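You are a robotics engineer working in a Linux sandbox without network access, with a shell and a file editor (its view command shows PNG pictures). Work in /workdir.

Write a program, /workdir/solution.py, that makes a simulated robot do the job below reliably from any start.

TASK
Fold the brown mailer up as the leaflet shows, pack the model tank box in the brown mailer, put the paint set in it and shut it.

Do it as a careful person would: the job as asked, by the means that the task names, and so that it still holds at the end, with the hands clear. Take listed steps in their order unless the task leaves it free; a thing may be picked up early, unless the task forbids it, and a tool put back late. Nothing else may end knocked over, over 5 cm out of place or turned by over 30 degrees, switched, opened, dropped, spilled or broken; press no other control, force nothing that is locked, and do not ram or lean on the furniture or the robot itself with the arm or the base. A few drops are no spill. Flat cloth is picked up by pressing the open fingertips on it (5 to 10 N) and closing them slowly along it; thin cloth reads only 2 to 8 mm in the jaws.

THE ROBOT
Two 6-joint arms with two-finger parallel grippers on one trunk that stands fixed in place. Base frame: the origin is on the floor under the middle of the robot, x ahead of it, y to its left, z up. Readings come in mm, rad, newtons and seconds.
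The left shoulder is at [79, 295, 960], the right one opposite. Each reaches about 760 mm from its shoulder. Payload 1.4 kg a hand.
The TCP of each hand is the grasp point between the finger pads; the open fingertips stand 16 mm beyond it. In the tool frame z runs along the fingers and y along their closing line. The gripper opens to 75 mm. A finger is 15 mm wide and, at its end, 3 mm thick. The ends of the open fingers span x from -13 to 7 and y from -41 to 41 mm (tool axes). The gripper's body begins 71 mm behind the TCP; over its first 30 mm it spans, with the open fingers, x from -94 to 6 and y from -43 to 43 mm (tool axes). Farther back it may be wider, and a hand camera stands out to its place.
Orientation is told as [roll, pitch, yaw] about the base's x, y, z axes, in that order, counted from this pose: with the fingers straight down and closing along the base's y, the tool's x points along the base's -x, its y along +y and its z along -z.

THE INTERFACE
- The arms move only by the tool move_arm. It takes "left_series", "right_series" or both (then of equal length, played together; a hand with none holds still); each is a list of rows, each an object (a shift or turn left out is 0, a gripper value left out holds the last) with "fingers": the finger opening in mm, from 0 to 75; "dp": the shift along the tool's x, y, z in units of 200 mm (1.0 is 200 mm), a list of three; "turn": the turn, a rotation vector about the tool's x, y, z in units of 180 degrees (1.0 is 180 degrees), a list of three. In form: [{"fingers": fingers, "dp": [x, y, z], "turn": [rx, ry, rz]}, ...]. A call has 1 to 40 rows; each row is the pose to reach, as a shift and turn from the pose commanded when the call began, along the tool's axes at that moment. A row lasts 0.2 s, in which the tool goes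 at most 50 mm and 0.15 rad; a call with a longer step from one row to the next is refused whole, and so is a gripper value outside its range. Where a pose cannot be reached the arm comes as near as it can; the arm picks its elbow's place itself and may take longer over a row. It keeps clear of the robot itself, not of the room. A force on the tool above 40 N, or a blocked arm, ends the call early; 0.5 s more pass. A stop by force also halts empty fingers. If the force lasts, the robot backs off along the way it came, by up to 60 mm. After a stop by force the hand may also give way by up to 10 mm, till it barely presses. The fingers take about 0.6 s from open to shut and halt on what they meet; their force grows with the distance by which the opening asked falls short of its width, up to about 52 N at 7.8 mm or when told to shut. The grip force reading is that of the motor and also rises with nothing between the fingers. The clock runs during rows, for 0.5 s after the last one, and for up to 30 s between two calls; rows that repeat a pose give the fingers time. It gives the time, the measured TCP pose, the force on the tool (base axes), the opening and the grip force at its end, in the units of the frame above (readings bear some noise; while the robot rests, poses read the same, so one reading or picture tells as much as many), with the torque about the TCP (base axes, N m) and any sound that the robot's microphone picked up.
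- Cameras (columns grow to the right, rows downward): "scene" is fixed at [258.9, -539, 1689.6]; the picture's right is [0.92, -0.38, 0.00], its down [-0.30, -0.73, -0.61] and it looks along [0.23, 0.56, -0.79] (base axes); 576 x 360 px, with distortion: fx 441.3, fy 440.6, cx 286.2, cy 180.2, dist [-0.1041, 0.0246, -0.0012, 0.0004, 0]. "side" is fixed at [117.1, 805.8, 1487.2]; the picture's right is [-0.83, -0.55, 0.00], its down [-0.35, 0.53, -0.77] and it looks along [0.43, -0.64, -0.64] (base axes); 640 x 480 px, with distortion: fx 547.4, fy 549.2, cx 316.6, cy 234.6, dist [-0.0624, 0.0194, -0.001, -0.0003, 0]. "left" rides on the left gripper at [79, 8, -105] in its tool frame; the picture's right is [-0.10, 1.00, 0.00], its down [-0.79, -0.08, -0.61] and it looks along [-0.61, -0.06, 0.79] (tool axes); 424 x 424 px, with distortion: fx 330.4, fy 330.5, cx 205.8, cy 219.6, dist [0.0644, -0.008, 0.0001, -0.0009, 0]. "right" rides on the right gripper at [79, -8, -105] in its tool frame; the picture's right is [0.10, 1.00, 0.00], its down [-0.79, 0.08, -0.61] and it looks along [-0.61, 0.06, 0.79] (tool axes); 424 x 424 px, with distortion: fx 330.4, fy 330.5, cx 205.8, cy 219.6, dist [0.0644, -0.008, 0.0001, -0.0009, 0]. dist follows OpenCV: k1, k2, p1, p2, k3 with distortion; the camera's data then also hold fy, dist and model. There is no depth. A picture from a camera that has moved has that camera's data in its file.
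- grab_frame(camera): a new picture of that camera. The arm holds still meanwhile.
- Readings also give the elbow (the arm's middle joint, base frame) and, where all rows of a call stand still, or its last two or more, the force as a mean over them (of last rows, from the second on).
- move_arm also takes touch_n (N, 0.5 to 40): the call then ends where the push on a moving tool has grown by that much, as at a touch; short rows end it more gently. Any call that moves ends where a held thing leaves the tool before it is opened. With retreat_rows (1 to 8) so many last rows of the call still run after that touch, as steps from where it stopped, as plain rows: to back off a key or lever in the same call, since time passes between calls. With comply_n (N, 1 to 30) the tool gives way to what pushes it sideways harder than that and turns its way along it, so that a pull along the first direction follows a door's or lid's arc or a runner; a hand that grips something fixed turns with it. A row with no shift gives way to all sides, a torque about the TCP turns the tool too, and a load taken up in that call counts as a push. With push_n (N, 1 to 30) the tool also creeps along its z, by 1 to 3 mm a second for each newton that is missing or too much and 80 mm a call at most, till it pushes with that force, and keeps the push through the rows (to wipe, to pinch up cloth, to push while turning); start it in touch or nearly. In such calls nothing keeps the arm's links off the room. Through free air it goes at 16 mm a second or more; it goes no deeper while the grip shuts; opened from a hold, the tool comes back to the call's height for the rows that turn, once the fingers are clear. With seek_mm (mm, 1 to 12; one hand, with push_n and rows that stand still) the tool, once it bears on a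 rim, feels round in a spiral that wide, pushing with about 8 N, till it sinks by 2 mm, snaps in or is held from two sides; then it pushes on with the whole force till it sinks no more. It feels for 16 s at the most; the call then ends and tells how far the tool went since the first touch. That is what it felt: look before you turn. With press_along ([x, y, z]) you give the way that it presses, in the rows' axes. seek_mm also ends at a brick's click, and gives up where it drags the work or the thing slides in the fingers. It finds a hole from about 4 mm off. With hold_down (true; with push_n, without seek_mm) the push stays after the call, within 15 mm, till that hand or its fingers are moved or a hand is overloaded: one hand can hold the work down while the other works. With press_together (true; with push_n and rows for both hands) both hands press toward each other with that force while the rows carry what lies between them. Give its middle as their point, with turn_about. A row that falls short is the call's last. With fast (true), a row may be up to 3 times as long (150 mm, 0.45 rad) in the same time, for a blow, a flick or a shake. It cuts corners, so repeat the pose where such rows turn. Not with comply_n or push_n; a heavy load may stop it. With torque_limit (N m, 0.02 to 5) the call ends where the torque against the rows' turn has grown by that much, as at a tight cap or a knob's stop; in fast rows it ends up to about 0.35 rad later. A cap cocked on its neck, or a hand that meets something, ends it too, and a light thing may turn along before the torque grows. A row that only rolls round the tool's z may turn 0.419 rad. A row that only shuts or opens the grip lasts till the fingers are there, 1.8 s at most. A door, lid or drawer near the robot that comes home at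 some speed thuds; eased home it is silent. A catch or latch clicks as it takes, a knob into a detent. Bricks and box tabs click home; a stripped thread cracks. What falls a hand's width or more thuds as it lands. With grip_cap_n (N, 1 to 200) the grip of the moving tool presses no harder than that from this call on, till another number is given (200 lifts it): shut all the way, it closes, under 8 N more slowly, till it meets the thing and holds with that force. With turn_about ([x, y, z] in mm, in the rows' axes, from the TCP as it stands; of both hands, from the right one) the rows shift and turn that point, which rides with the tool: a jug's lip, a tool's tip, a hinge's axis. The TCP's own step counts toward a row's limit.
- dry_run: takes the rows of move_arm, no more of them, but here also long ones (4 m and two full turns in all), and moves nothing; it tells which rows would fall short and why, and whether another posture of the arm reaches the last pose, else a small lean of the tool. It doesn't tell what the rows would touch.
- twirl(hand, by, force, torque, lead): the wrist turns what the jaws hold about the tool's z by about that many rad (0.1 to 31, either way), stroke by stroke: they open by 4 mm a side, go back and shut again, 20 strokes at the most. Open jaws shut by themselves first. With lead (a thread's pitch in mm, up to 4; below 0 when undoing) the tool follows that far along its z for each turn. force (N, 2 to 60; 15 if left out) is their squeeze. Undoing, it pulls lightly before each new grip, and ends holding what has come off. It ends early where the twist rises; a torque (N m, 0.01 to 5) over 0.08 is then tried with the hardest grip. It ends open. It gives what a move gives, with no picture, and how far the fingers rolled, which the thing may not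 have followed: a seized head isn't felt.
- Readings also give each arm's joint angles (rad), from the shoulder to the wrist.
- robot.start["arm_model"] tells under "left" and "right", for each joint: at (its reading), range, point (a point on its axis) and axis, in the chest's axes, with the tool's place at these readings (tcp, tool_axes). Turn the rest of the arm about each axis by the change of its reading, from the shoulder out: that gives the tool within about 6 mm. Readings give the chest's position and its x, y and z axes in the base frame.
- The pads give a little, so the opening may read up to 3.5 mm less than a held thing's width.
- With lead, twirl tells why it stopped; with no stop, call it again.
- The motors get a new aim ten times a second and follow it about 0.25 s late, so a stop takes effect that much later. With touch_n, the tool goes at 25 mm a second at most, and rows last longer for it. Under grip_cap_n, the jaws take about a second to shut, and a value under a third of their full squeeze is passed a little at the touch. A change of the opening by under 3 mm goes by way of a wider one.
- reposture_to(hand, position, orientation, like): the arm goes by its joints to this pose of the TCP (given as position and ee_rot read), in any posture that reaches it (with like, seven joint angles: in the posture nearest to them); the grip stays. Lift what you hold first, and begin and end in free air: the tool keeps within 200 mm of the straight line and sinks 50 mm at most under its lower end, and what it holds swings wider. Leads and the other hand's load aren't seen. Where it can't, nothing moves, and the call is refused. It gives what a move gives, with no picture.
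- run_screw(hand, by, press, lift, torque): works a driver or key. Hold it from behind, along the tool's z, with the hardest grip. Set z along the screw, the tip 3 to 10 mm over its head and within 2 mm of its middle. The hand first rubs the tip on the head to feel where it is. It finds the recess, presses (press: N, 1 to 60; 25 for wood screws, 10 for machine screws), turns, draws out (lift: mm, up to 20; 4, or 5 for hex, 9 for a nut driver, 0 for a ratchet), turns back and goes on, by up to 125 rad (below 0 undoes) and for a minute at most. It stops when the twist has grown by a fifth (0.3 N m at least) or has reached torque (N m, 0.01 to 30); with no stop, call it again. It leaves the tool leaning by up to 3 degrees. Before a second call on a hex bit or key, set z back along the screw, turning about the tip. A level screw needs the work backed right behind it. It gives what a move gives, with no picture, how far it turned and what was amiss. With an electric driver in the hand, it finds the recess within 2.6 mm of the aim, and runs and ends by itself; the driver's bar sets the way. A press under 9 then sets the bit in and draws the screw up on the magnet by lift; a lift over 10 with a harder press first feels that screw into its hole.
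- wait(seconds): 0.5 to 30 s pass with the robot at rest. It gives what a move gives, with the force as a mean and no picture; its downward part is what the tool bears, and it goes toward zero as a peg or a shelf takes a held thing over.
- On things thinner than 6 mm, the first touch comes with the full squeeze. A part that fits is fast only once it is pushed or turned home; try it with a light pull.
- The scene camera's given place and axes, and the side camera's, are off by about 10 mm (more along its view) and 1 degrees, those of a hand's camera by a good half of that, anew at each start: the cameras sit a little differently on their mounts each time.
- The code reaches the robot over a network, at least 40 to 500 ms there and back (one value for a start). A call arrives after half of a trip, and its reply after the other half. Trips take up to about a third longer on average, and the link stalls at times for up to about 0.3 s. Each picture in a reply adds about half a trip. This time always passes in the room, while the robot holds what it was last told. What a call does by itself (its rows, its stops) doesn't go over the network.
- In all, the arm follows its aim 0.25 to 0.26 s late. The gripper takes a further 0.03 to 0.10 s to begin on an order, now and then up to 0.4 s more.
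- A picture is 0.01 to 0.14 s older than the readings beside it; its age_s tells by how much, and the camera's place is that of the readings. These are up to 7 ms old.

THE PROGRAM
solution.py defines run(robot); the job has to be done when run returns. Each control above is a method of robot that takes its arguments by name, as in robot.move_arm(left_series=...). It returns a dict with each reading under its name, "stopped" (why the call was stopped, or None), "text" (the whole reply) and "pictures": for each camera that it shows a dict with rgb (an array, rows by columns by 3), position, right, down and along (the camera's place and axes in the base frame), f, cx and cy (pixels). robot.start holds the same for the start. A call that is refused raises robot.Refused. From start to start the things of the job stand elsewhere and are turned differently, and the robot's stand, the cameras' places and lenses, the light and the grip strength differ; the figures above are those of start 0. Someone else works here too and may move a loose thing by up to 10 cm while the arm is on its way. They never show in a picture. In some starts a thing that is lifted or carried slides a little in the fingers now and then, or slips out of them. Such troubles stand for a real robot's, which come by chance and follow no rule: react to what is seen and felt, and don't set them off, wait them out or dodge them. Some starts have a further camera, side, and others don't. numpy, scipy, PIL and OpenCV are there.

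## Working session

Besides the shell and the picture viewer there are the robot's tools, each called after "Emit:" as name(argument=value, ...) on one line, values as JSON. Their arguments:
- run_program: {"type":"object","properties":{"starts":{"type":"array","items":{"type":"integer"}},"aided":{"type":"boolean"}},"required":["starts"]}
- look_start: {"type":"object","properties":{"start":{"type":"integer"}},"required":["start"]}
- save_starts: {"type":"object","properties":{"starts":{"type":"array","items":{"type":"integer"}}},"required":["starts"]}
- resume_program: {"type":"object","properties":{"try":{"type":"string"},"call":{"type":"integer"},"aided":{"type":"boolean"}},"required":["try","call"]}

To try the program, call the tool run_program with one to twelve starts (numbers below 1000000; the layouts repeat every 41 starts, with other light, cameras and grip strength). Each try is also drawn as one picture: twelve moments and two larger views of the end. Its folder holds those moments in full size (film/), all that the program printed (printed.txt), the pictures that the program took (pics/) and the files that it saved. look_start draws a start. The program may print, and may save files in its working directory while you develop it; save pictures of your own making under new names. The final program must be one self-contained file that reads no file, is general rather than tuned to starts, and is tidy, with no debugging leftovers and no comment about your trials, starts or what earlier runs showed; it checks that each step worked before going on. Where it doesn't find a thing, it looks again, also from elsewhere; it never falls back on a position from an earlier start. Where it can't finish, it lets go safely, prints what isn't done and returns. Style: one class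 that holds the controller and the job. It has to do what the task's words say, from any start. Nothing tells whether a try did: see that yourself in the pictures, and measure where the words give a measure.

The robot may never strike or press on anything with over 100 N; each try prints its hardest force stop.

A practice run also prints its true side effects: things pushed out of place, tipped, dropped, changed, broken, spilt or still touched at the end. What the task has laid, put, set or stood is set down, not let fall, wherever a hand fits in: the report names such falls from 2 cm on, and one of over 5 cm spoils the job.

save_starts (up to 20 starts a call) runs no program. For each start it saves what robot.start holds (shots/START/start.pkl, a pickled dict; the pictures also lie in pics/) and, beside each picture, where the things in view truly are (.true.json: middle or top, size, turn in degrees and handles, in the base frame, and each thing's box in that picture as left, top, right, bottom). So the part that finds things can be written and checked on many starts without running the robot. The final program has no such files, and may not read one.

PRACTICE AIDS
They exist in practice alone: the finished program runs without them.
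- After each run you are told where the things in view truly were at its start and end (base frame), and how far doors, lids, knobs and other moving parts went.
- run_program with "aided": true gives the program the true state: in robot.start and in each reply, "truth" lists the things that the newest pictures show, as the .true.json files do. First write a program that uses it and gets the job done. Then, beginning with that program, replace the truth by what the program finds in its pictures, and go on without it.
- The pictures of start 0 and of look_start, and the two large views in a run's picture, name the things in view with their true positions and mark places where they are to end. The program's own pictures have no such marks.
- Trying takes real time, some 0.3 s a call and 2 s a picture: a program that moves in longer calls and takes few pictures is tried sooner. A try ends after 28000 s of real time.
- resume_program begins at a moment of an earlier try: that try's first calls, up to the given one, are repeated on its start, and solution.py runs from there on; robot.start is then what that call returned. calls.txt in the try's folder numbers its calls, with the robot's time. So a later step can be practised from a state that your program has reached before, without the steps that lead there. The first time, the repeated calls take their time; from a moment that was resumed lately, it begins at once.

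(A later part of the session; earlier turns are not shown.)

```bash
cd /workdir; cat src/a_head.py src/b_arm.py
```

```text
"""Folds the mailer blank, packs the tank box and the paint set in it and shuts it.

Mailer frame: u to the right, v towards the lid, z up from the underside of the base (mm).
Hand poses are written for the right hand in that frame and mirrored for the left one.
"""
from collections import namedtuple

import cv2
import numpy as np
from scipy.ndimage import gaussian_filter, gaussian_filter1d, map_coordinates
from scipy.spatial.transform import Rotation

HANDS = ("left", "right")
SIDE = {"left": -1, "right": 1}
OTHER = {"left": "right", "right": "left"}
U, V, Z = np.eye(3)
TABLE = 750.0
CARD = 3.0
SPRING = 22.0                                   # degrees by which a crease springs back
DOWN = np.diag([-1.0, 1.0, -1.0])               # the tool's axes at zero roll, pitch and yaw
JOINTS = [0, 1, 3, 4, 5, 6]
STIFFNESS = np.array([72.0, 68.0, 67.0, 11.5, 12.0, 10.0])      # N m / rad
SLACK = np.radians([0.18, 0.68, 0.40, 0.27, 0.34, 0.30])        # by which a joint trails its aim
FLEX = np.radians([0.0, 0.08, 0.15, 0.45, 0.0, 0.0])            # per N m, unseen by the readings
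TIP = np.array([0.0, 0.0, 15.5])

# Right half of the blank: name, parent, point on the crease, direction across it, outline.
# The outline runs anticlockwise from one end of the crease to the other.
PANELS = [
    ("front", "base", (0, -51.5), (0, -1), [(-86.5, -51.5), (-86.5, -111.8), (86.5, -111.8), (86.5, -51.5)]),
    ("back", "base", (0, 51.5), (0, 1), [(86.5, 51.5), (86.5, 112.4), (-86.5, 112.4), (-86.5, 51.5)]),
    ("lid", "back", (0, 112.4), (0, 1), [(77.2, 112.4), (77.2, 212.1), (-77.2, 212.1), (-77.2, 112.4)]),
    ("tuck", "lid", (0, 212.1), (0, 1), [(73, 212.1), (73, 250), (70.5, 259), (64, 265.4), (55, 268), (-55, 268),
                                         (-64, 265.4), (-70.5, 259), (-73, 250), (-73, 212.1)]),
    ("front ear", "front", (85, -80), (1, 0), [(85, -110), (109, -108.5), (133, -94), (133, -58), (130, -55), (85, -54.5)]),
    ("back ear", "back", (85, 80), (1, 0), [(85, 54.5), (130, 55), (133, 58), (133, 94), (109, 108.5), (85, 110)]),
    ("outer", "base", (88.3, 0), (1, 0), [(88.3, -53), (149.4, -53), (149.4, 53), (88.3, 53)]),
    ("top", "outer", (149.4, 0), (1, 0), [(149.4, -49.2), (156.1, -49.2), (156.1, 49.2), (149.4, 49.2)]),
    ("inner", "top", (156.1, 0), (1, 0), [(156.1, -49), (216, -46), (216, 46), (156.1, 49)]),
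    ("wing", "lid", (77.2, 160), (1, 0), [(77.2, 115), (90, 117.8), (100, 122.7), (110.3, 130.6), (120.3, 141.7),
                                          (130.2, 157), (130, 187.5), (77.2, 206.5)]),
]
BASE = [(-88.3, -51.5), (88.3, -51.5), (88.3, 51.5), (-88.3, 51.5)]

# Layout of the estimated state: joint zeros, camera mounts, the mailer's pose, its folds, one picture's own error.
ZERO = {"left": slice(0, 6), "right": slice(6, 12)}
MOUNT = {"left": slice(12, 18), "right": slice(18, 24), "scene": slice(24, 30), "side": slice(30, 36)}
POSE, FOLDS, WOBBLE = slice(36, 42), slice(42, 58), slice(58, 64)

Spot = namedtuple("Spot", "pose opening wrench")
Panel = namedtuple("Panel", "name parent pivot axis outline normals limits")


class Trouble(Exception):
    """A step did not go as planned."""


def turn(axis, degrees):
    return cv2.Rodrigues(np.radians(degrees) * np.asarray(axis, float))[0]


def frame(rotation=np.eye(3), position=(0, 0, 0)):
    pose = np.eye(4)
    pose[:3, :3], pose[:3, 3] = rotation, position
    return pose


def screw(x):
    return frame(cv2.Rodrigues(np.array(x[:3], float))[0], x[3:6])


def rotvec(rotation):
    return Rotation.from_matrix(rotation).as_rotvec()


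def carry(pose, points):
    return np.asarray(points, float) @ pose[:3, :3].T + pose[:3, 3]


def inverse(pose):
    return frame(pose[:3, :3].T, -pose[:3, :3].T @ pose[:3, 3])


def unit(vectors):
    vectors = np.asarray(vectors, float)
    return vectors / (np.linalg.norm(vectors, axis=-1, keepdims=True) + 1e-12)


def polar(degrees):
    return np.cos(np.radians(degrees)), np.sin(np.radians(degrees))


class MailerJob:
    def __init__(self, robot):
        self.robot = robot
        self.reading = robot.start
        self.arms = {hand: self.arm_model(hand) for hand in HANDS}
        self.aim = {hand: self.read_pose(hand) for hand in HANDS}
        self.joints = {hand: self.read_joints(hand) for hand in HANDS}
        self.drift = {hand: np.zeros(6) for hand in HANDS}
        self.wrench = {hand: np.zeros(6) for hand in HANDS}
        self.opening = {hand: 75.0 for hand in HANDS}
        self.panels = self.cut_panels()
        self.index = {panel.name: k for k, panel in enumerate(self.panels)}
        self.marks = self.edge_marks()
        self.state = np.zeros(64)
        self.spread = np.diag(np.r_[[0.04] * 12, ([0.012] * 3 + [5, 5, 8]) * 2, ([0.02] * 3 + [10, 10, 15]) * 2,
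                                    [1e-4] * 28] ** 2)
        self.obstacles = []

    # ------------------------------------------------------------------ the arms

    def arm_model(self, hand):
        model, start = self.robot.start["arm_model"][hand], self.robot.start
        chest = frame(np.array(start["chest axes"], float).T, start["chest position"])
        tool = frame(Rotation.from_matrix(np.array(model["tool_axes"]).T).as_matrix(), model["tcp"])
        return {"axes": unit(np.array(model["axis"])[JOINTS] @ chest[:3, :3].T),
                "points": carry(chest, np.array(model["point"])[JOINTS]), "tool": chest @ tool,
                "at": np.array(model["at"])[JOINTS], "range": np.array(model["range"])[JOINTS]}

    def read_pose(self, hand):
        rotation = Rotation.from_euler("xyz", self.reading[hand + "_ee_rot"]).as_matrix() @ DOWN
        return frame(rotation, self.reading[hand + "_position"])

    def read_joints(self, hand):
        return np.array(self.reading[hand + "_joint angles"], float)[JOINTS]

    def chain(self, hand, joints):
        """The tool's pose and each joint's axis and place, by the robot's own model."""
        arm, link, axes, points = self.arms[hand], np.eye(4), [], []
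        for axis, point, angle in zip(arm["axes"], arm["points"], joints - arm["at"]):
            axes.append(link[:3, :3] @ axis)
            points.append(carry(link, point))
            rotation = cv2.Rodrigues(axis * angle)[0]
            link = link @ frame(rotation, point - rotation @ point)
        return link @ arm["tool"], np.array(axes), np.array(points)

    def true_chain(self, hand, joints):
        """As chain, with the calibrated joint zeros and the sag under the arm's weight."""
        tool, axes, points = self.chain(hand, joints)
        weights = np.array([[1, 1, 0, 0, 0, 0], [1, 1, 1, 0, 0, 0], [1] * 6]) * np.array([[0.012], [0.008], [0.008]])
        levers = np.array([points[2], points[3], carry(tool, (-40, 0, -140))])[:, None] - points
        load = ((levers[..., 0] * axes[:, 1] - levers[..., 1] * axes[:, 0]) * weights).sum(0)
        return self.chain(hand, joints + self.state[ZERO[hand]] + FLEX * load)

    def tool(self, hand):
        return self.true_chain(hand, self.read_joints(hand))[0]

    def solve(self, hand, pose, joints=None):
        """Joint readings that truly bring the tool to the pose, and their least margin to a joint's end."""
        if joints is None:
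            bearing = SIDE[hand] * np.arctan2(*(pose[:2, 3] - self.arms[hand]["points"][0, :2])[::-1])
            roll = SIDE[hand] * np.arctan2(pose[1, 0] + pose[0, 1], pose[1, 1] - pose[0, 0])
            joints = np.array([bearing, 0.4, 1.6, 1.0, 1.57, (bearing + roll + np.pi) % (2 * np.pi) - np.pi])
        for _ in range(40):
            tool, axes, points = self.true_chain(hand, joints)
            error = np.r_[pose[:3, 3] - tool[:3, 3], 200 * rotvec(pose[:3, :3] @ tool[:3, :3].T)]
            if np.linalg.norm(error) < 0.05:
                ends = self.arms[hand]["range"]
                return joints, min((joints - ends[:, 0]).min(), (ends[:, 1] - joints).min())
            jacobian = np.vstack([np.cross(axes, tool[:3, 3] - points).T, 200 * axes.T])
            step = np.linalg.solve(jacobian.T @ jacobian + 10 * np.eye(6), jacobian.T @ error)
            joints = joints + step / max(1.0, np.abs(step).max() / 0.4)
        return joints, -1.0

    @staticmethod
    def spot(base, point, rotation, opening, at=TIP, push=(0, 0, 0)):
        """The hand with its point `at` on `point`, pushing there; given in the frame `base`, which may be a mirrored one."""
        axes, lever = base[:3, :3], rotation @ np.asarray(at, float)
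        pose = frame(axes @ rotation @ np.diag([1.0, np.sign(np.linalg.det(axes)), 1.0]), carry(base, point - lever))
        force = axes @ np.asarray(push, float)
        return Spot(pose, opening, np.r_[force, np.cross(axes @ lever, force) / 1000])

    def here(self, hand, shift=(0, 0, 0), opening=None):
        """Where the hand is meant to be now, shifted along the base's axes."""
        pose = frame(position=shift) @ self.true_chain(hand, self.joints[hand])[0]
        return Spot(pose, self.opening[hand] if opening is None else opening, np.zeros(6))

    def move(self, pace=30.0, rest=0, cap=None, **paths):
        """Takes the hands through their spots in straight lines, by up to `pace` mm a row."""
        paths = {hand: [path] if isinstance(path, Spot) else path for hand, path in paths.items()}
        last = {hand: self.here(hand)._replace(wrench=self.wrench[hand]) for hand in paths}
        joints = {hand: self.joints[hand] for hand in paths}
        tracks = {hand: [] for hand in paths}
        for k in range(max(map(len, paths.values()))):
            goal = {hand: path[min(k, len(path) - 1)] for hand, path in paths.items()}
            steps = {hand: inverse(last[hand].pose) @ goal[hand].pose for hand in paths}
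            count = int(max(max(np.linalg.norm(step[:3, 3]) / pace, np.linalg.norm(rotvec(step[:3, :3])) / 0.12,
                                np.linalg.norm((goal[hand].wrench - last[hand].wrench)[:3]) / 8)
                            for hand, step in steps.items())) + 1
            for hand, step in steps.items():
                for part in np.arange(1, count + 1) / count:
                    pose = last[hand].pose @ screw(part * np.r_[rotvec(step[:3, :3]), step[:3, 3]])
                    joints[hand], margin = self.solve(hand, pose, joints[hand])
                    if margin < 0.01:
                        raise Trouble(f"the {hand} hand cannot reach {np.round(pose[:3, 3])}")
                    wrench = (1 - part) * last[hand].wrench + part * goal[hand].wrench
                    tracks[hand].append((joints[hand], goal[hand].opening, wrench))
            last = goal
        self.play({hand: track + track[-1:] * rest for hand, track in tracks.items()}, cap)

    def land(self, hand, goal):
        """Sets the hand down on the spot first and only then loads it; gives by how much higher it came to rest."""
        self.move(pace=8, rest=1, **{hand: Spot(frame(position=-4 * Z) @ goal.pose, goal.opening, np.zeros(6))})
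        rise = float(np.clip(self.tool(hand)[2, 3] - goal.pose[2, 3], -4, 4))
        self.move(rest=1, **{hand: goal._replace(pose=frame(position=rise * Z) @ goal.pose)})
        return rise

    def leave(self, hand, *path, pace=15):
        """Unloads the hand where it is, and only then moves it away."""
        self.move(pace=pace, **{hand: [self.here(hand)] * 2 + list(path)})

    def play(self, tracks, cap=None):
        """Runs joint tracks, aiming beyond them by what the joints' friction and the wanted push take up."""
        aims = {}
        for hand, track in tracks.items():
            before, drift, aims[hand] = self.joints[hand], self.drift[hand], []
            for joints, opening, wrench in track:
                drift = np.clip(drift + 3 * (joints - before), -SLACK, SLACK)
                tool, axes, points = self.chain(hand, joints)
                torques = np.cross(axes, tool[:3, 3] - points) @ wrench[:3] / 1000 + axes @ wrench[3:]
                ends = self.arms[hand]["range"]
                aim = np.clip(joints + drift + torques / STIFFNESS, ends[:, 0] + 0.012, ends[:, 1] - 0.012)
                aims[hand].append(self.chain(hand, aim)[0])
                before = joints
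            self.joints[hand], self.opening[hand], self.wrench[hand] = track[-1]
            self.drift[hand] = drift
        rows, last = [], dict(self.aim)
        for k in range(len(track)):
            steps = {hand: inverse(last[hand]) @ aims[hand][k] for hand in tracks}
            steps = {hand: np.r_[rotvec(step[:3, :3]), step[:3, 3]] for hand, step in steps.items()}
            count = int(max(max(np.linalg.norm(s[:3]) / 0.148, np.linalg.norm(s[3:]) / 49.5) for s in steps.values())) + 1
            rows += [{hand: (last[hand] @ screw(steps[hand] * n / count), tracks[hand][k][1]) for hand in tracks}
                     for n in range(1, count + 1)]
            last = {hand: aims[hand][k] for hand in tracks}
        for first in range(0, len(rows), 40):
            self.send(rows[first:first + 40], cap)

    def send(self, rows, cap):
        orders = {} if cap is None else {"grip_cap_n": cap}
        for hand in rows[0]:
            steps = [(inverse(self.aim[hand]) @ row[hand][0], row[hand][1]) for row in rows]
            orders[hand + "_series"] = [{"fingers": float(opening), "dp": (step[:3, 3] / 200).tolist(),
                                         "turn": (rotvec(step[:3, :3]) / np.pi).tolist()} for step, opening in steps]
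        self.reading = self.robot.move_arm(**orders)
        self.aim.update({hand: pose for hand, (pose, _) in rows[-1].items()})
        if self.reading["stopped"] or "out of reach" in self.reading["text"]:
            self.regain()

    def regain(self):
        """After a call that fell short, takes the hands' true places for their aims."""
        cause = self.reading["stopped"] or "a pose was out of reach"
        for hand in HANDS:
            self.joints[hand], self.aim[hand] = self.read_joints(hand), self.read_pose(hand)
            self.drift[hand], self.wrench[hand] = np.zeros(6), np.zeros(6)
        raise Trouble(f"a move was cut short: {cause}")

    def settle(self, *hands):
        """Nudges hands in free air until they are within a millimetre or so of where they are meant to be."""
        for _ in range(2):
            tracks = {}
            for hand in hands:
                wanted, joints = self.joints[hand], self.read_joints(hand)
                miss = self.chain(hand, wanted)[0][:3, 3] - self.chain(hand, joints)[0][:3, 3]
                if np.linalg.norm(miss) > 1.3:
                    error, lead = wanted - joints, self.drift[hand] + wanted - joints
                    lead = np.where(lead * error > 0, np.maximum(abs(lead), 0.7 * SLACK), SLACK) * np.sign(error)
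                    tracks[hand] = np.where(abs(error) > 0.001, lead, self.drift[hand])
            if not tracks:
                return
            self.drift.update(tracks)
            self.send([{hand: (self.chain(hand, self.joints[hand] + lead)[0], self.opening[hand])
                        for hand, lead in tracks.items()}], None)

    def grip(self, hand, opening, cap=None, rest=0):
        self.play({hand: [(self.joints[hand], opening, self.wrench[hand])] * (1 + rest)}, cap)
        return self.reading[hand + "_opening"]

    # ------------------------------------------------------------------ keeping clear

    @staticmethod
    def hull(hand, opening):
        """Balls (x, y, z, radius) in tool axes that make up the hand."""
        rows = [(14, -3, 1.5), (5, -11, 2.5), (-4, -18, 3), (-16, -25, 4), (-30, -33, 5.5), (-45, -45, 7.5), (-62, -70, 10)]
        balls = [(x, side * (opening / 2 + r), z, r) for z, far, r in rows for side in (-1, 1)
                 for x in np.linspace(far, 7 - r, 2 + int(-far / 12))]
        balls += [(x, y, -86, 15) for x in np.linspace(-79, -9, 5) for y in (-28, -9, 9, 28)]
        balls += [(-44, 0, z, 35) for z in (-130, -160, -190)]
        balls += [(x, -8 * SIDE[hand], -105, r) for x, r in ((15, 12), (35, 12), (55, 12), (82, 24))]
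        return np.array(balls, float)

    def balls(self, hand, joints, opening):
        """The hand, wrist and forearm as balls in the base frame."""
        tool, axes, points = self.true_chain(hand, joints)
        hull = self.hull(hand, opening)
        wrist = points[4] - axes[4] * ((points[4] - points[3]) @ axes[4])
        arm = [np.r_[wrist + axes[4] * d, 35] for d in (-67, -33, 0, 33, 67)] + [np.r_[points[3], 54]]
        arm += [np.r_[points[3] + (points[2] - points[3]) * part, 32] for part in np.linspace(0.2, 1, 6)]
        return np.vstack([np.c_[carry(tool, hull[:, :3]), hull[:, 3]], arm])

    def card_gaps(self, balls):
        """For each panel, how far the nearest ball is from it."""
        gaps = []
        for panel, pose in zip(self.panels, self.panel_poses()):
            local = carry(inverse(pose), balls[:, :3])
            beside = np.maximum((local[:, :2] @ panel.normals.T - panel.limits).max(1), 0)
            gaps.append((np.hypot(beside, local[:, 2] - CARD / 2) - balls[:, 3]).min() - CARD / 2)
        return np.array(gaps)

    def room_gap(self, balls):
        """How far the balls are from the robot's own platform and from the things that stand about."""
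        gaps = []
        for pose, half in self.obstacles + [(frame(position=(0, 0, 840)), (172, 450, 25))]:
            beyond = np.maximum(np.abs(carry(inverse(pose), balls[:, :3])) - half, 0)
            gaps.append((np.linalg.norm(beyond, axis=1) - balls[:, 3]).min())
        return min(gaps)

    @staticmethod
    def arm_gap(one, two):
        return (np.linalg.norm(one[:, None, :3] - two[:, :3], axis=2) - one[:, 3:] - two[:, 3]).min()

    def gaps(self, hand, joints, opening):
        balls, other = self.balls(hand, joints, opening), OTHER[hand]
        return np.array([(balls[:, 2] - balls[:, 3]).min() - TABLE, self.card_gaps(balls).min(), self.room_gap(balls),
                         self.arm_gap(balls, self.balls(other, self.joints[other], self.opening[other]))])

    def route(self, hand, goal):
        """A joint track to the goal that keeps clear of everything: straight if it can be, else by way of higher poses."""
        start, (end, margin) = self.joints[hand], self.solve(hand, goal.pose)
        if margin < 0.01:
            raise Trouble(f"the {hand} hand cannot reach {np.round(goal.pose[:3, 3])}")
        openings = (self.opening[hand], goal.opening)
        ends = [self.gaps(hand, joints, opening) for joints, opening in zip((start, end), openings)]

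        def lifted(joints, rise, back):
            pose = self.true_chain(hand, joints)[0]
            inward = unit((self.arms[hand]["points"][0] - pose[:3, 3]) * (1, 1, 0))
            found, margin = self.solve(hand, frame(position=rise * Z + back * inward) @ pose, joints)
            return found if margin > 0.02 else None

        def leg(first, second):
            reach = np.linalg.norm(self.chain(hand, second)[0][:3, 3] - self.chain(hand, first)[0][:3, 3])
            return list(np.linspace(first, second, int(max(reach / 40, np.abs(second - first).max() / 0.12)) + 2)[1:])

        best = (-np.inf, None)
        for rise, back in ((0, 0), (40, 0), (80, 20), (60, 80), (130, 40), (110, 120), (200, 100), (180, 180)):
            vias = [lifted(joints, rise, back) for joints in (start, end)] if rise else []
            stops = [start] + [via for via in vias if via is not None] + [end]
            track = sum((leg(a, b) for a, b in zip(stops, stops[1:])), [])
            places = np.array([self.chain(hand, joints)[0][:3, 3] for joints in [start] + track])
            slack = np.inf
            for joints, place in zip(track, places[1:]):
                away = np.linalg.norm(place - places[[0, -1]], axis=1)
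                wanted = np.minimum(22, np.min([gap - 3 + 0.15 * d for gap, d in zip(ends, away)], axis=0))
                slack = min(slack, (self.gaps(hand, joints, goal.opening) - wanted).min())
                if slack < best[0]:
                    break
            if slack > best[0]:
                best = (slack, track)
            if slack >= 0:
                break
        if best[0] < -12:
            raise Trouble(f"the {hand} hand finds no clear way")
        return [(joints, goal.opening, np.zeros(6)) for joints in best[1]]

    def travel(self, **goals):
        """Takes the hands through free air to their goals, together where they stay apart."""
        tracks = {hand: self.route(hand, goal) for hand, goal in goals.items()}
        count = max(map(len, tracks.values()))
        tracks = {hand: track + track[-1:] * (count - len(track)) for hand, track in tracks.items()}
        if len(tracks) == 2 and min(self.arm_gap(self.balls("left", *a[:2]), self.balls("right", *b[:2]))
                                    for a, b in zip(tracks["left"], tracks["right"])) < 20:
            for hand, goal in goals.items():
                self.travel(**{hand: goal})
        else:
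            self.play({hand: track + track[-1:] for hand, track in tracks.items()})
```

```bash
cd /workdir; cat src/c_model.py src/d_see.py src/e_job.py src/z_tail.py
```

```text
    # ------------------------------------------------------------------ the mailer's model

    @staticmethod
    def cut_panels():
        def panel(name, parent, pivot, across, outline):
            outline = np.array(outline, float)
            normals = unit((np.roll(outline, -1, 0) - outline) @ [[0, -1], [1, 0]])
            return Panel(name, parent, np.r_[pivot, CARD / 2], np.array([across[1], -across[0], 0.0]), outline, normals,
                         (normals * outline).sum(1))

        panels = [panel("base", None, (0, 0), (0, 0), BASE)] + [panel(*row) for row in PANELS[:4]]
        middle = [p.name for p in panels]
        for hand, side in SIDE.items():
            for name, parent, pivot, across, outline in PANELS[4:]:
                flip = np.array([side, 1])
                panels.append(panel(f"{hand} {name}", parent if parent in middle else f"{hand} {parent}",
                                    flip * pivot, flip * across, (flip * outline)[::side]))
        return panels

    def box(self):
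        return frame(Rotation.from_euler("xyz", self.state[POSE][:3]).as_matrix(), self.state[POSE][3:])

    def side(self, hand, pose=None):
        """The mailer's frame with u towards that hand."""
        return (self.box() if pose is None else pose) @ np.diag([SIDE[hand], 1.0, 1.0, 1.0])

    def crease(self, name, towards):
        """A frame on the panel's crease that rides with its parent: u along it, the way of `towards`; v across it."""
        panel = self.panels[self.index[name]]
        pose = self.panel_poses()[self.index[panel.parent]]
        along = panel.axis * np.sign(pose[:3, :3] @ panel.axis @ towards)
        return pose @ frame(np.array([along, np.cross(Z, panel.axis), Z]).T, panel.pivot * (1, 1, 0))

    def fold(self, name):
        return np.degrees(self.state[FOLDS][self.index[name] - 1])

    def panel_poses(self):
        """For each panel, the pose that takes the flat blank's coordinates to the base frame."""
        poses = [self.box()]
        for panel, angle in zip(self.panels[1:], self.state[FOLDS]):
            rotation = cv2.Rodrigues(panel.axis * angle)[0]
            poses.append(poses[self.index[panel.parent]] @ frame(rotation, panel.pivot - rotation @ panel.pivot))
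        return np.array(poses)

    def restart(self, where, values, deviations):
        """Sets part of the state anew, unrelated to all that is known."""
        where = np.arange(len(self.state))[where]
        self.state[where] = values
        self.spread[where, :] = self.spread[:, where] = 0
        self.spread[where, where] = np.square(deviations)

    def expect(self, name, degrees, doubt):
        self.restart(FOLDS.start + self.index[name] - 1, np.radians(degrees), np.radians(doubt))

    def place(self, pose, doubt):
        """Takes the mailer to lie on the table about there."""
        yaw = np.arctan2(pose[1, 0], pose[0, 0])
        self.restart(POSE, [0, 0, yaw, pose[0, 3], pose[1, 3], TABLE], [1e-3, 1e-3, doubt / 150, doubt, doubt, 0.1])

    def edge_marks(self):
        """Points along the cut edges and the creases: panel, place, direction out of the panel, whether a crease."""
        marks = []
        for k, panel in enumerate(self.panels[1:], 1):
            corners = panel.outline
            for n, (first, second) in enumerate(zip(corners, np.roll(corners, -1, 0))):
                count = max(1, int(np.linalg.norm(second - first) / 5))
                for part in (np.arange(count) + 0.5) / count:
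                    point, crease = first + part * (second - first), n == len(corners) - 1
                    beyond = point + 2.5 * panel.normals[n]
                    joined = any((p.normals @ beyond < p.limits).all() for p in self.panels)
                    notch = np.hypot(point[0], point[1] + 112) < 13
                    slot = abs(abs(point[0]) - 88) < 3 and abs(point[1]) < 14 or abs(point[0]) > 215 and abs(point[1]) < 12
                    rim = crease and panel.name.endswith(("top", "inner"))
                    if (crease or not joined) and not (notch or slot or rim):
                        marks.append((k, *point, *panel.normals[n], crease))
        marks = np.array(marks)
        flat = np.zeros((len(marks), 1))
        owners = marks[:, 0].astype(int)
        moved = np.eye(len(self.panels), dtype=bool)
        for k, panel in enumerate(self.panels[1:], 1):
            moved[k] |= moved[self.index[panel.parent]]
        return {"panel": owners, "point": np.c_[marks[:, 1:3], flat + CARD / 2], "out": np.c_[marks[:, 3:5], flat],
                "crease": marks[:, 5] > 0, "moved": moved[owners, 1:]}

    # ------------------------------------------------------------------ seeing

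    def snap(self, camera):
        return self.prepare(camera, self.robot.grab_frame(camera=camera)["pictures"][camera])

    def prepare(self, camera, picture):
        axes = Rotation.from_matrix(np.array([picture[key] for key in ("right", "down", "along")]).T).as_matrix()
        shot = {"camera": camera, "pose": frame(axes, picture["position"]), "rgb": picture["rgb"],
                "focal": np.array([picture["f"], picture.get("fy", picture["f"])]),
                "centre": np.array([picture["cx"], picture["cy"]]), "dist": np.array(picture.get("dist", np.zeros(5)))}
        if camera in HANDS:
            shot.update(joints=self.read_joints(camera), opening=self.opening[camera],
                        pose=inverse(self.read_pose(camera)) @ shot["pose"])
        colour = gaussian_filter(picture["rgb"].astype(np.float32), (0.7, 0.7, 0))
        red, green, blue = colour.transpose(2, 0, 1)
        shot.update(red=red, brown=red - blue, card=(red - blue > 0.28 * red) & (green > 0.6 * red) & (red > 45))
        return shot

    def camera_pose(self, shot):
        """The camera's true pose, and how each of its unknowns would move it (turn, shift at the origin)."""
        camera, twists = shot["camera"], np.zeros((len(self.state), 6))
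        pose = shot["pose"]
        if camera in HANDS:
            tool, axes, points = self.true_chain(camera, shot["joints"])
            twists[ZERO[camera]] = np.c_[axes, np.cross(points, axes)]
            pose = tool @ pose
        for where in (MOUNT[camera], WOBBLE):
            pose = pose @ screw(self.state[where])
            axes = pose[:3, :3].T
            twists[where] = np.block([[axes, np.cross(pose[:3, 3], axes)], [np.zeros((3, 3)), axes]])
        return pose, twists

    @staticmethod
    def project(shot, pose, points):
        local = carry(inverse(pose), points)
        x, y = (local[..., k] / np.maximum(local[..., 2], 1.0) for k in (0, 1))
        k1, k2, p1, p2, _ = shot["dist"]
        r2 = np.minimum(x * x + y * y, 1.5)
        radial = 1 + k1 * r2 + k2 * r2 * r2
        return np.stack([x * radial + 2 * p1 * x * y + p2 * (r2 + 2 * x * x),
                         y * radial + 2 * p2 * x * y + p1 * (r2 + 2 * y * y)], -1) * shot["focal"] + shot["centre"]

    @staticmethod
    def sample(image, pixels):
        return map_coordinates(image, [pixels[..., 1], pixels[..., 0]], order=1, mode="nearest")

    def learn_fingertips(self, shot):
        """Finds the two open fingertips in a hand's picture, which tells where its camera sits."""
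        where, level = MOUNT[shot["camera"]], np.median(shot["red"][shot["card"]]) if shot["card"].any() else 150
        tips = np.array([(6.0, side * (shot["opening"] / 2 + 1.4), 14.0) for side in (-1, 1)])

        def pixels(mount):
            return self.project(shot, shot["pose"] @ screw(mount), tips)

        for k, guess in enumerate(pixels(self.state[where])):
            left, top = np.maximum(guess.astype(int) - (35, 40), 0)
            window = cv2.resize(shot["red"][top:top + 90, left:left + 70], None, fx=4, fy=4, interpolation=cv2.INTER_CUBIC)
            finger = np.percentile(window[-60:], 10)
            dark = cv2.morphologyEx((window < (finger + level) / 2).astype(np.uint8), cv2.MORPH_OPEN, np.ones((7, 7)))
            labels = cv2.connectedComponents(dark)[1]
            rows, columns = np.nonzero((labels == np.bincount(labels[-1], dark[-1]).argmax()) & (dark > 0))
            if len(rows) < 2000 or rows.min() < 8 or np.ptp(columns[rows < rows.min() + 28]) > 50:
                continue
            seen = np.array([columns[rows < rows.min() + 8].mean() - 1.5, rows.min() - 2]) / 4 + (left, top)
            now = pixels(self.state[where])[k]
            slope = np.zeros((2, len(self.state)))
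            slope[:, where] = np.array([(pixels(self.state[where] + d)[k] - now) / 1e-4 for d in 1e-4 * np.eye(6)]).T
            doubt = slope @ self.spread @ slope.T + 0.7 ** 2 * np.eye(2)
            if (seen - now) @ np.linalg.solve(doubt, seen - now) < 20:
                gain = self.spread @ slope.T @ np.linalg.inv(doubt)
                self.state += gain @ (seen - now)
                self.spread -= gain @ slope @ self.spread

    def place_marks(self, eye, chosen=slice(None)):
        """The marks in the base frame, on the face that is turned to the eye, with their directions out and along."""
        poses = self.panel_poses()[self.marks["panel"][chosen]]
        points = np.einsum("nij,nj->ni", poses[:, :3, :3], self.marks["point"][chosen]) + poses[:, :3, 3]
        out, face = np.einsum("nij,nj->ni", poses[:, :3, :3], self.marks["out"][chosen]), poses[:, :3, 2]
        face = face * np.sign(((eye - points) * face).sum(1))[:, None]
        return points + face * CARD / 2, out, face

    def hidden(self, eye, points):
        """Which points some panel hides from the eye."""
        hidden = np.zeros(len(points), bool)
        for panel, pose in zip(self.panels, self.panel_poses()):
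            start, ends = carry(inverse(pose), eye), carry(inverse(pose), points)
            part = (CARD / 2 - start[2]) / (ends[:, 2] - start[2] + 1e-9)
            hits = start[:2] + part[:, None] * (ends[:, :2] - start[:2])
            hidden |= (part > 0) & (part < 1) & ((hits @ panel.normals.T - panel.limits).max(1) < 0)
        return hidden

    def find_edges(self, shot, reach):
        """Looks across each mark in view for its edge; gives the marks, the edges' pixels and their normals."""
        pose = self.camera_pose(shot)[0]
        points, out, face = self.place_marks(pose[:3, 3])
        pixels = self.project(shot, pose, points)
        normals = unit((self.project(shot, pose, points + np.cross(face, out)) - pixels) @ [[0, -1], [1, 0]])
        normals *= np.sign(((self.project(shot, pose, points + out) - pixels) * normals).sum(1))[:, None]
        size = np.array(shot["red"].shape[::-1])
        seen = ((points - pose[:3, 3]) @ pose[:3, 2] > 30) & (np.abs(pixels - size / 2) < size / 2 - 3).all(1)
        chosen = np.nonzero(seen & ~self.hidden(pose[:3, 3], points))[0]
        steps = np.arange(-reach - 8, reach + 8.01, 0.5)
        lines = pixels[chosen, None] + normals[chosen, None] * steps[:, None]
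        inside = (np.abs(lines - size / 2) < size / 2 - 3).all(-1)
        brown, red = self.sample(shot["brown"], lines), self.sample(shot["red"], lines)
        level = np.median(shot["brown"][shot["card"]]) if shot["card"].any() else 50.0
        score = -2 * gaussian_filter1d(brown, 1.5, order=1, axis=1) / level
        score *= (np.roll(brown, 8, 1) > 0.6 * level) & (np.roll(brown, -12, 1) < 0.5 * level) & (np.roll(red, -14, 1) > 75)
        valley = 150 * gaussian_filter1d(np.log(red + 1), 4, order=2, axis=1) * (brown.min(1) > 0.55 * level)[:, None]
        score = np.where(self.marks["crease"][chosen, None], valley * (reach <= 8), score)
        score *= (np.abs(steps) <= reach) & np.roll(inside, -14, 1) & np.roll(inside, 8, 1)
        best = (score * (1 - 0.3 * np.abs(steps) / reach)).argmax(1).clip(1, len(steps) - 2)
        before, peak, after = (score[np.arange(len(best)), best + k] for k in (-1, 0, 1))
        offsets = steps[best] + 0.5 * np.clip(0.5 * (before - after) / (before - 2 * peak + after - 1e-9), -0.5, 0.5)
        found = (peak > 0.08) & (np.abs(offsets) < reach - 0.3)
        chosen = chosen[found]
        return chosen, pixels[chosen] + normals[chosen] * offsets[found, None], normals[chosen]

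    def edge_errors(self, shot, chosen, edges, normals):
        """How far the marks lie from their edges (pixels), and how that changes with the state."""
        pose, twists = self.camera_pose(shot)
        points = self.place_marks(pose[:3, 3], chosen)[0]
        pixels = self.project(shot, pose, points)
        slopes = np.stack([((self.project(shot, pose, points + 0.01 * axis) - pixels) * normals).sum(1) / 0.01
                           for axis in np.eye(3)], 1)
        poses = self.panel_poses()
        axes = np.array([poses[0][:3, 0], poses[0][:3, 1], Z])
        twists = -twists
        twists[POSE] = np.block([[axes, np.cross(poses[0][:3, 3], axes)], [np.zeros((3, 3)), np.eye(3)]])
        for k, (panel, link) in enumerate(zip(self.panels[1:], poses[1:]), FOLDS.start):
            axis = link[:3, :3] @ panel.axis
            twists[k] = np.r_[axis, np.cross(carry(link, panel.pivot), axis)]
        jacobian = np.c_[np.cross(points, slopes), slopes] @ twists.T
        jacobian[:, FOLDS] *= self.marks["moved"][chosen]
        return ((pixels - edges) * normals).sum(1), jacobian

    def fit(self, shot, reaches):
        """Draws the state towards the edges in the picture; gives the number of marks that then lie on an edge."""
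        self.restart(WOBBLE, 0, [0.004] * 3 + [0.9] * 3)
        prior, knowledge = self.state.copy(), np.linalg.inv(self.spread)
        for reach in reaches:
            edges, scale = self.find_edges(shot, reach), max(0.8, reach / 4)
            for _ in range(3):
                errors, jacobian = self.edge_errors(shot, *edges)
                weights = 1 / (scale ** 2 + errors ** 2)
                curvature = knowledge + jacobian.T @ (jacobian * weights[:, None])
                self.state -= np.linalg.solve(curvature, jacobian.T @ (errors * weights) + knowledge @ (self.state - prior))
        self.spread = np.linalg.inv(curvature)
        return int((np.abs(errors) < 1.2).sum())

    # ------------------------------------------------------------------ the job

    @staticmethod
    def tilted(yaw, *tilts):
        """Tool axes in the mailer's frame: fingers down, camera `yaw` degrees from +u, then each (axis, degrees)."""
        rotation = turn(Z, yaw) @ np.diag([1.0, -1.0, -1.0])
        for axis, degrees in tilts:
            rotation = turn(axis, degrees) @ rotation
        return rotation

    def park(self, *hands):
        self.travel(**{hand: Spot(frame(turn(Z, SIDE[hand] * 60) @ DOWN, (300, -SIDE[hand] * 300, 940)), 75, np.zeros(6))
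                       for hand in hands})

    def calibrate(self):
        """Each hand looks at the flat blank from several postures, which gives its joint zeros and its camera's mount."""
        base = frame(turn(Z, -90), self.box()[:3, 3])
        views = [((110, 0, 120), 0, 10, 15), ((95, -10, 90), -80, 15, 15), ((110, 20, 80), 0, 35, -25),
                 ((110, 0, 90), -45, 5, 35), ((100, 30, 110), 30, 30, 25)]
        for n, (point, yaw, out, back) in enumerate(views):
            self.travel(**{hand: self.spot(self.side(hand, base), point, self.tilted(yaw, (V, out), (U, back)), 75)
                           for hand in HANDS})
            for hand in HANDS:
                shot = self.snap(hand)
                self.learn_fingertips(shot)
                self.fit(shot, (45, 35, 25, 15, 8, 5, 3, 3) if n < 2 else (20, 12, 6, 3, 3))


def run(robot):
    MailerJob(robot).run()
```

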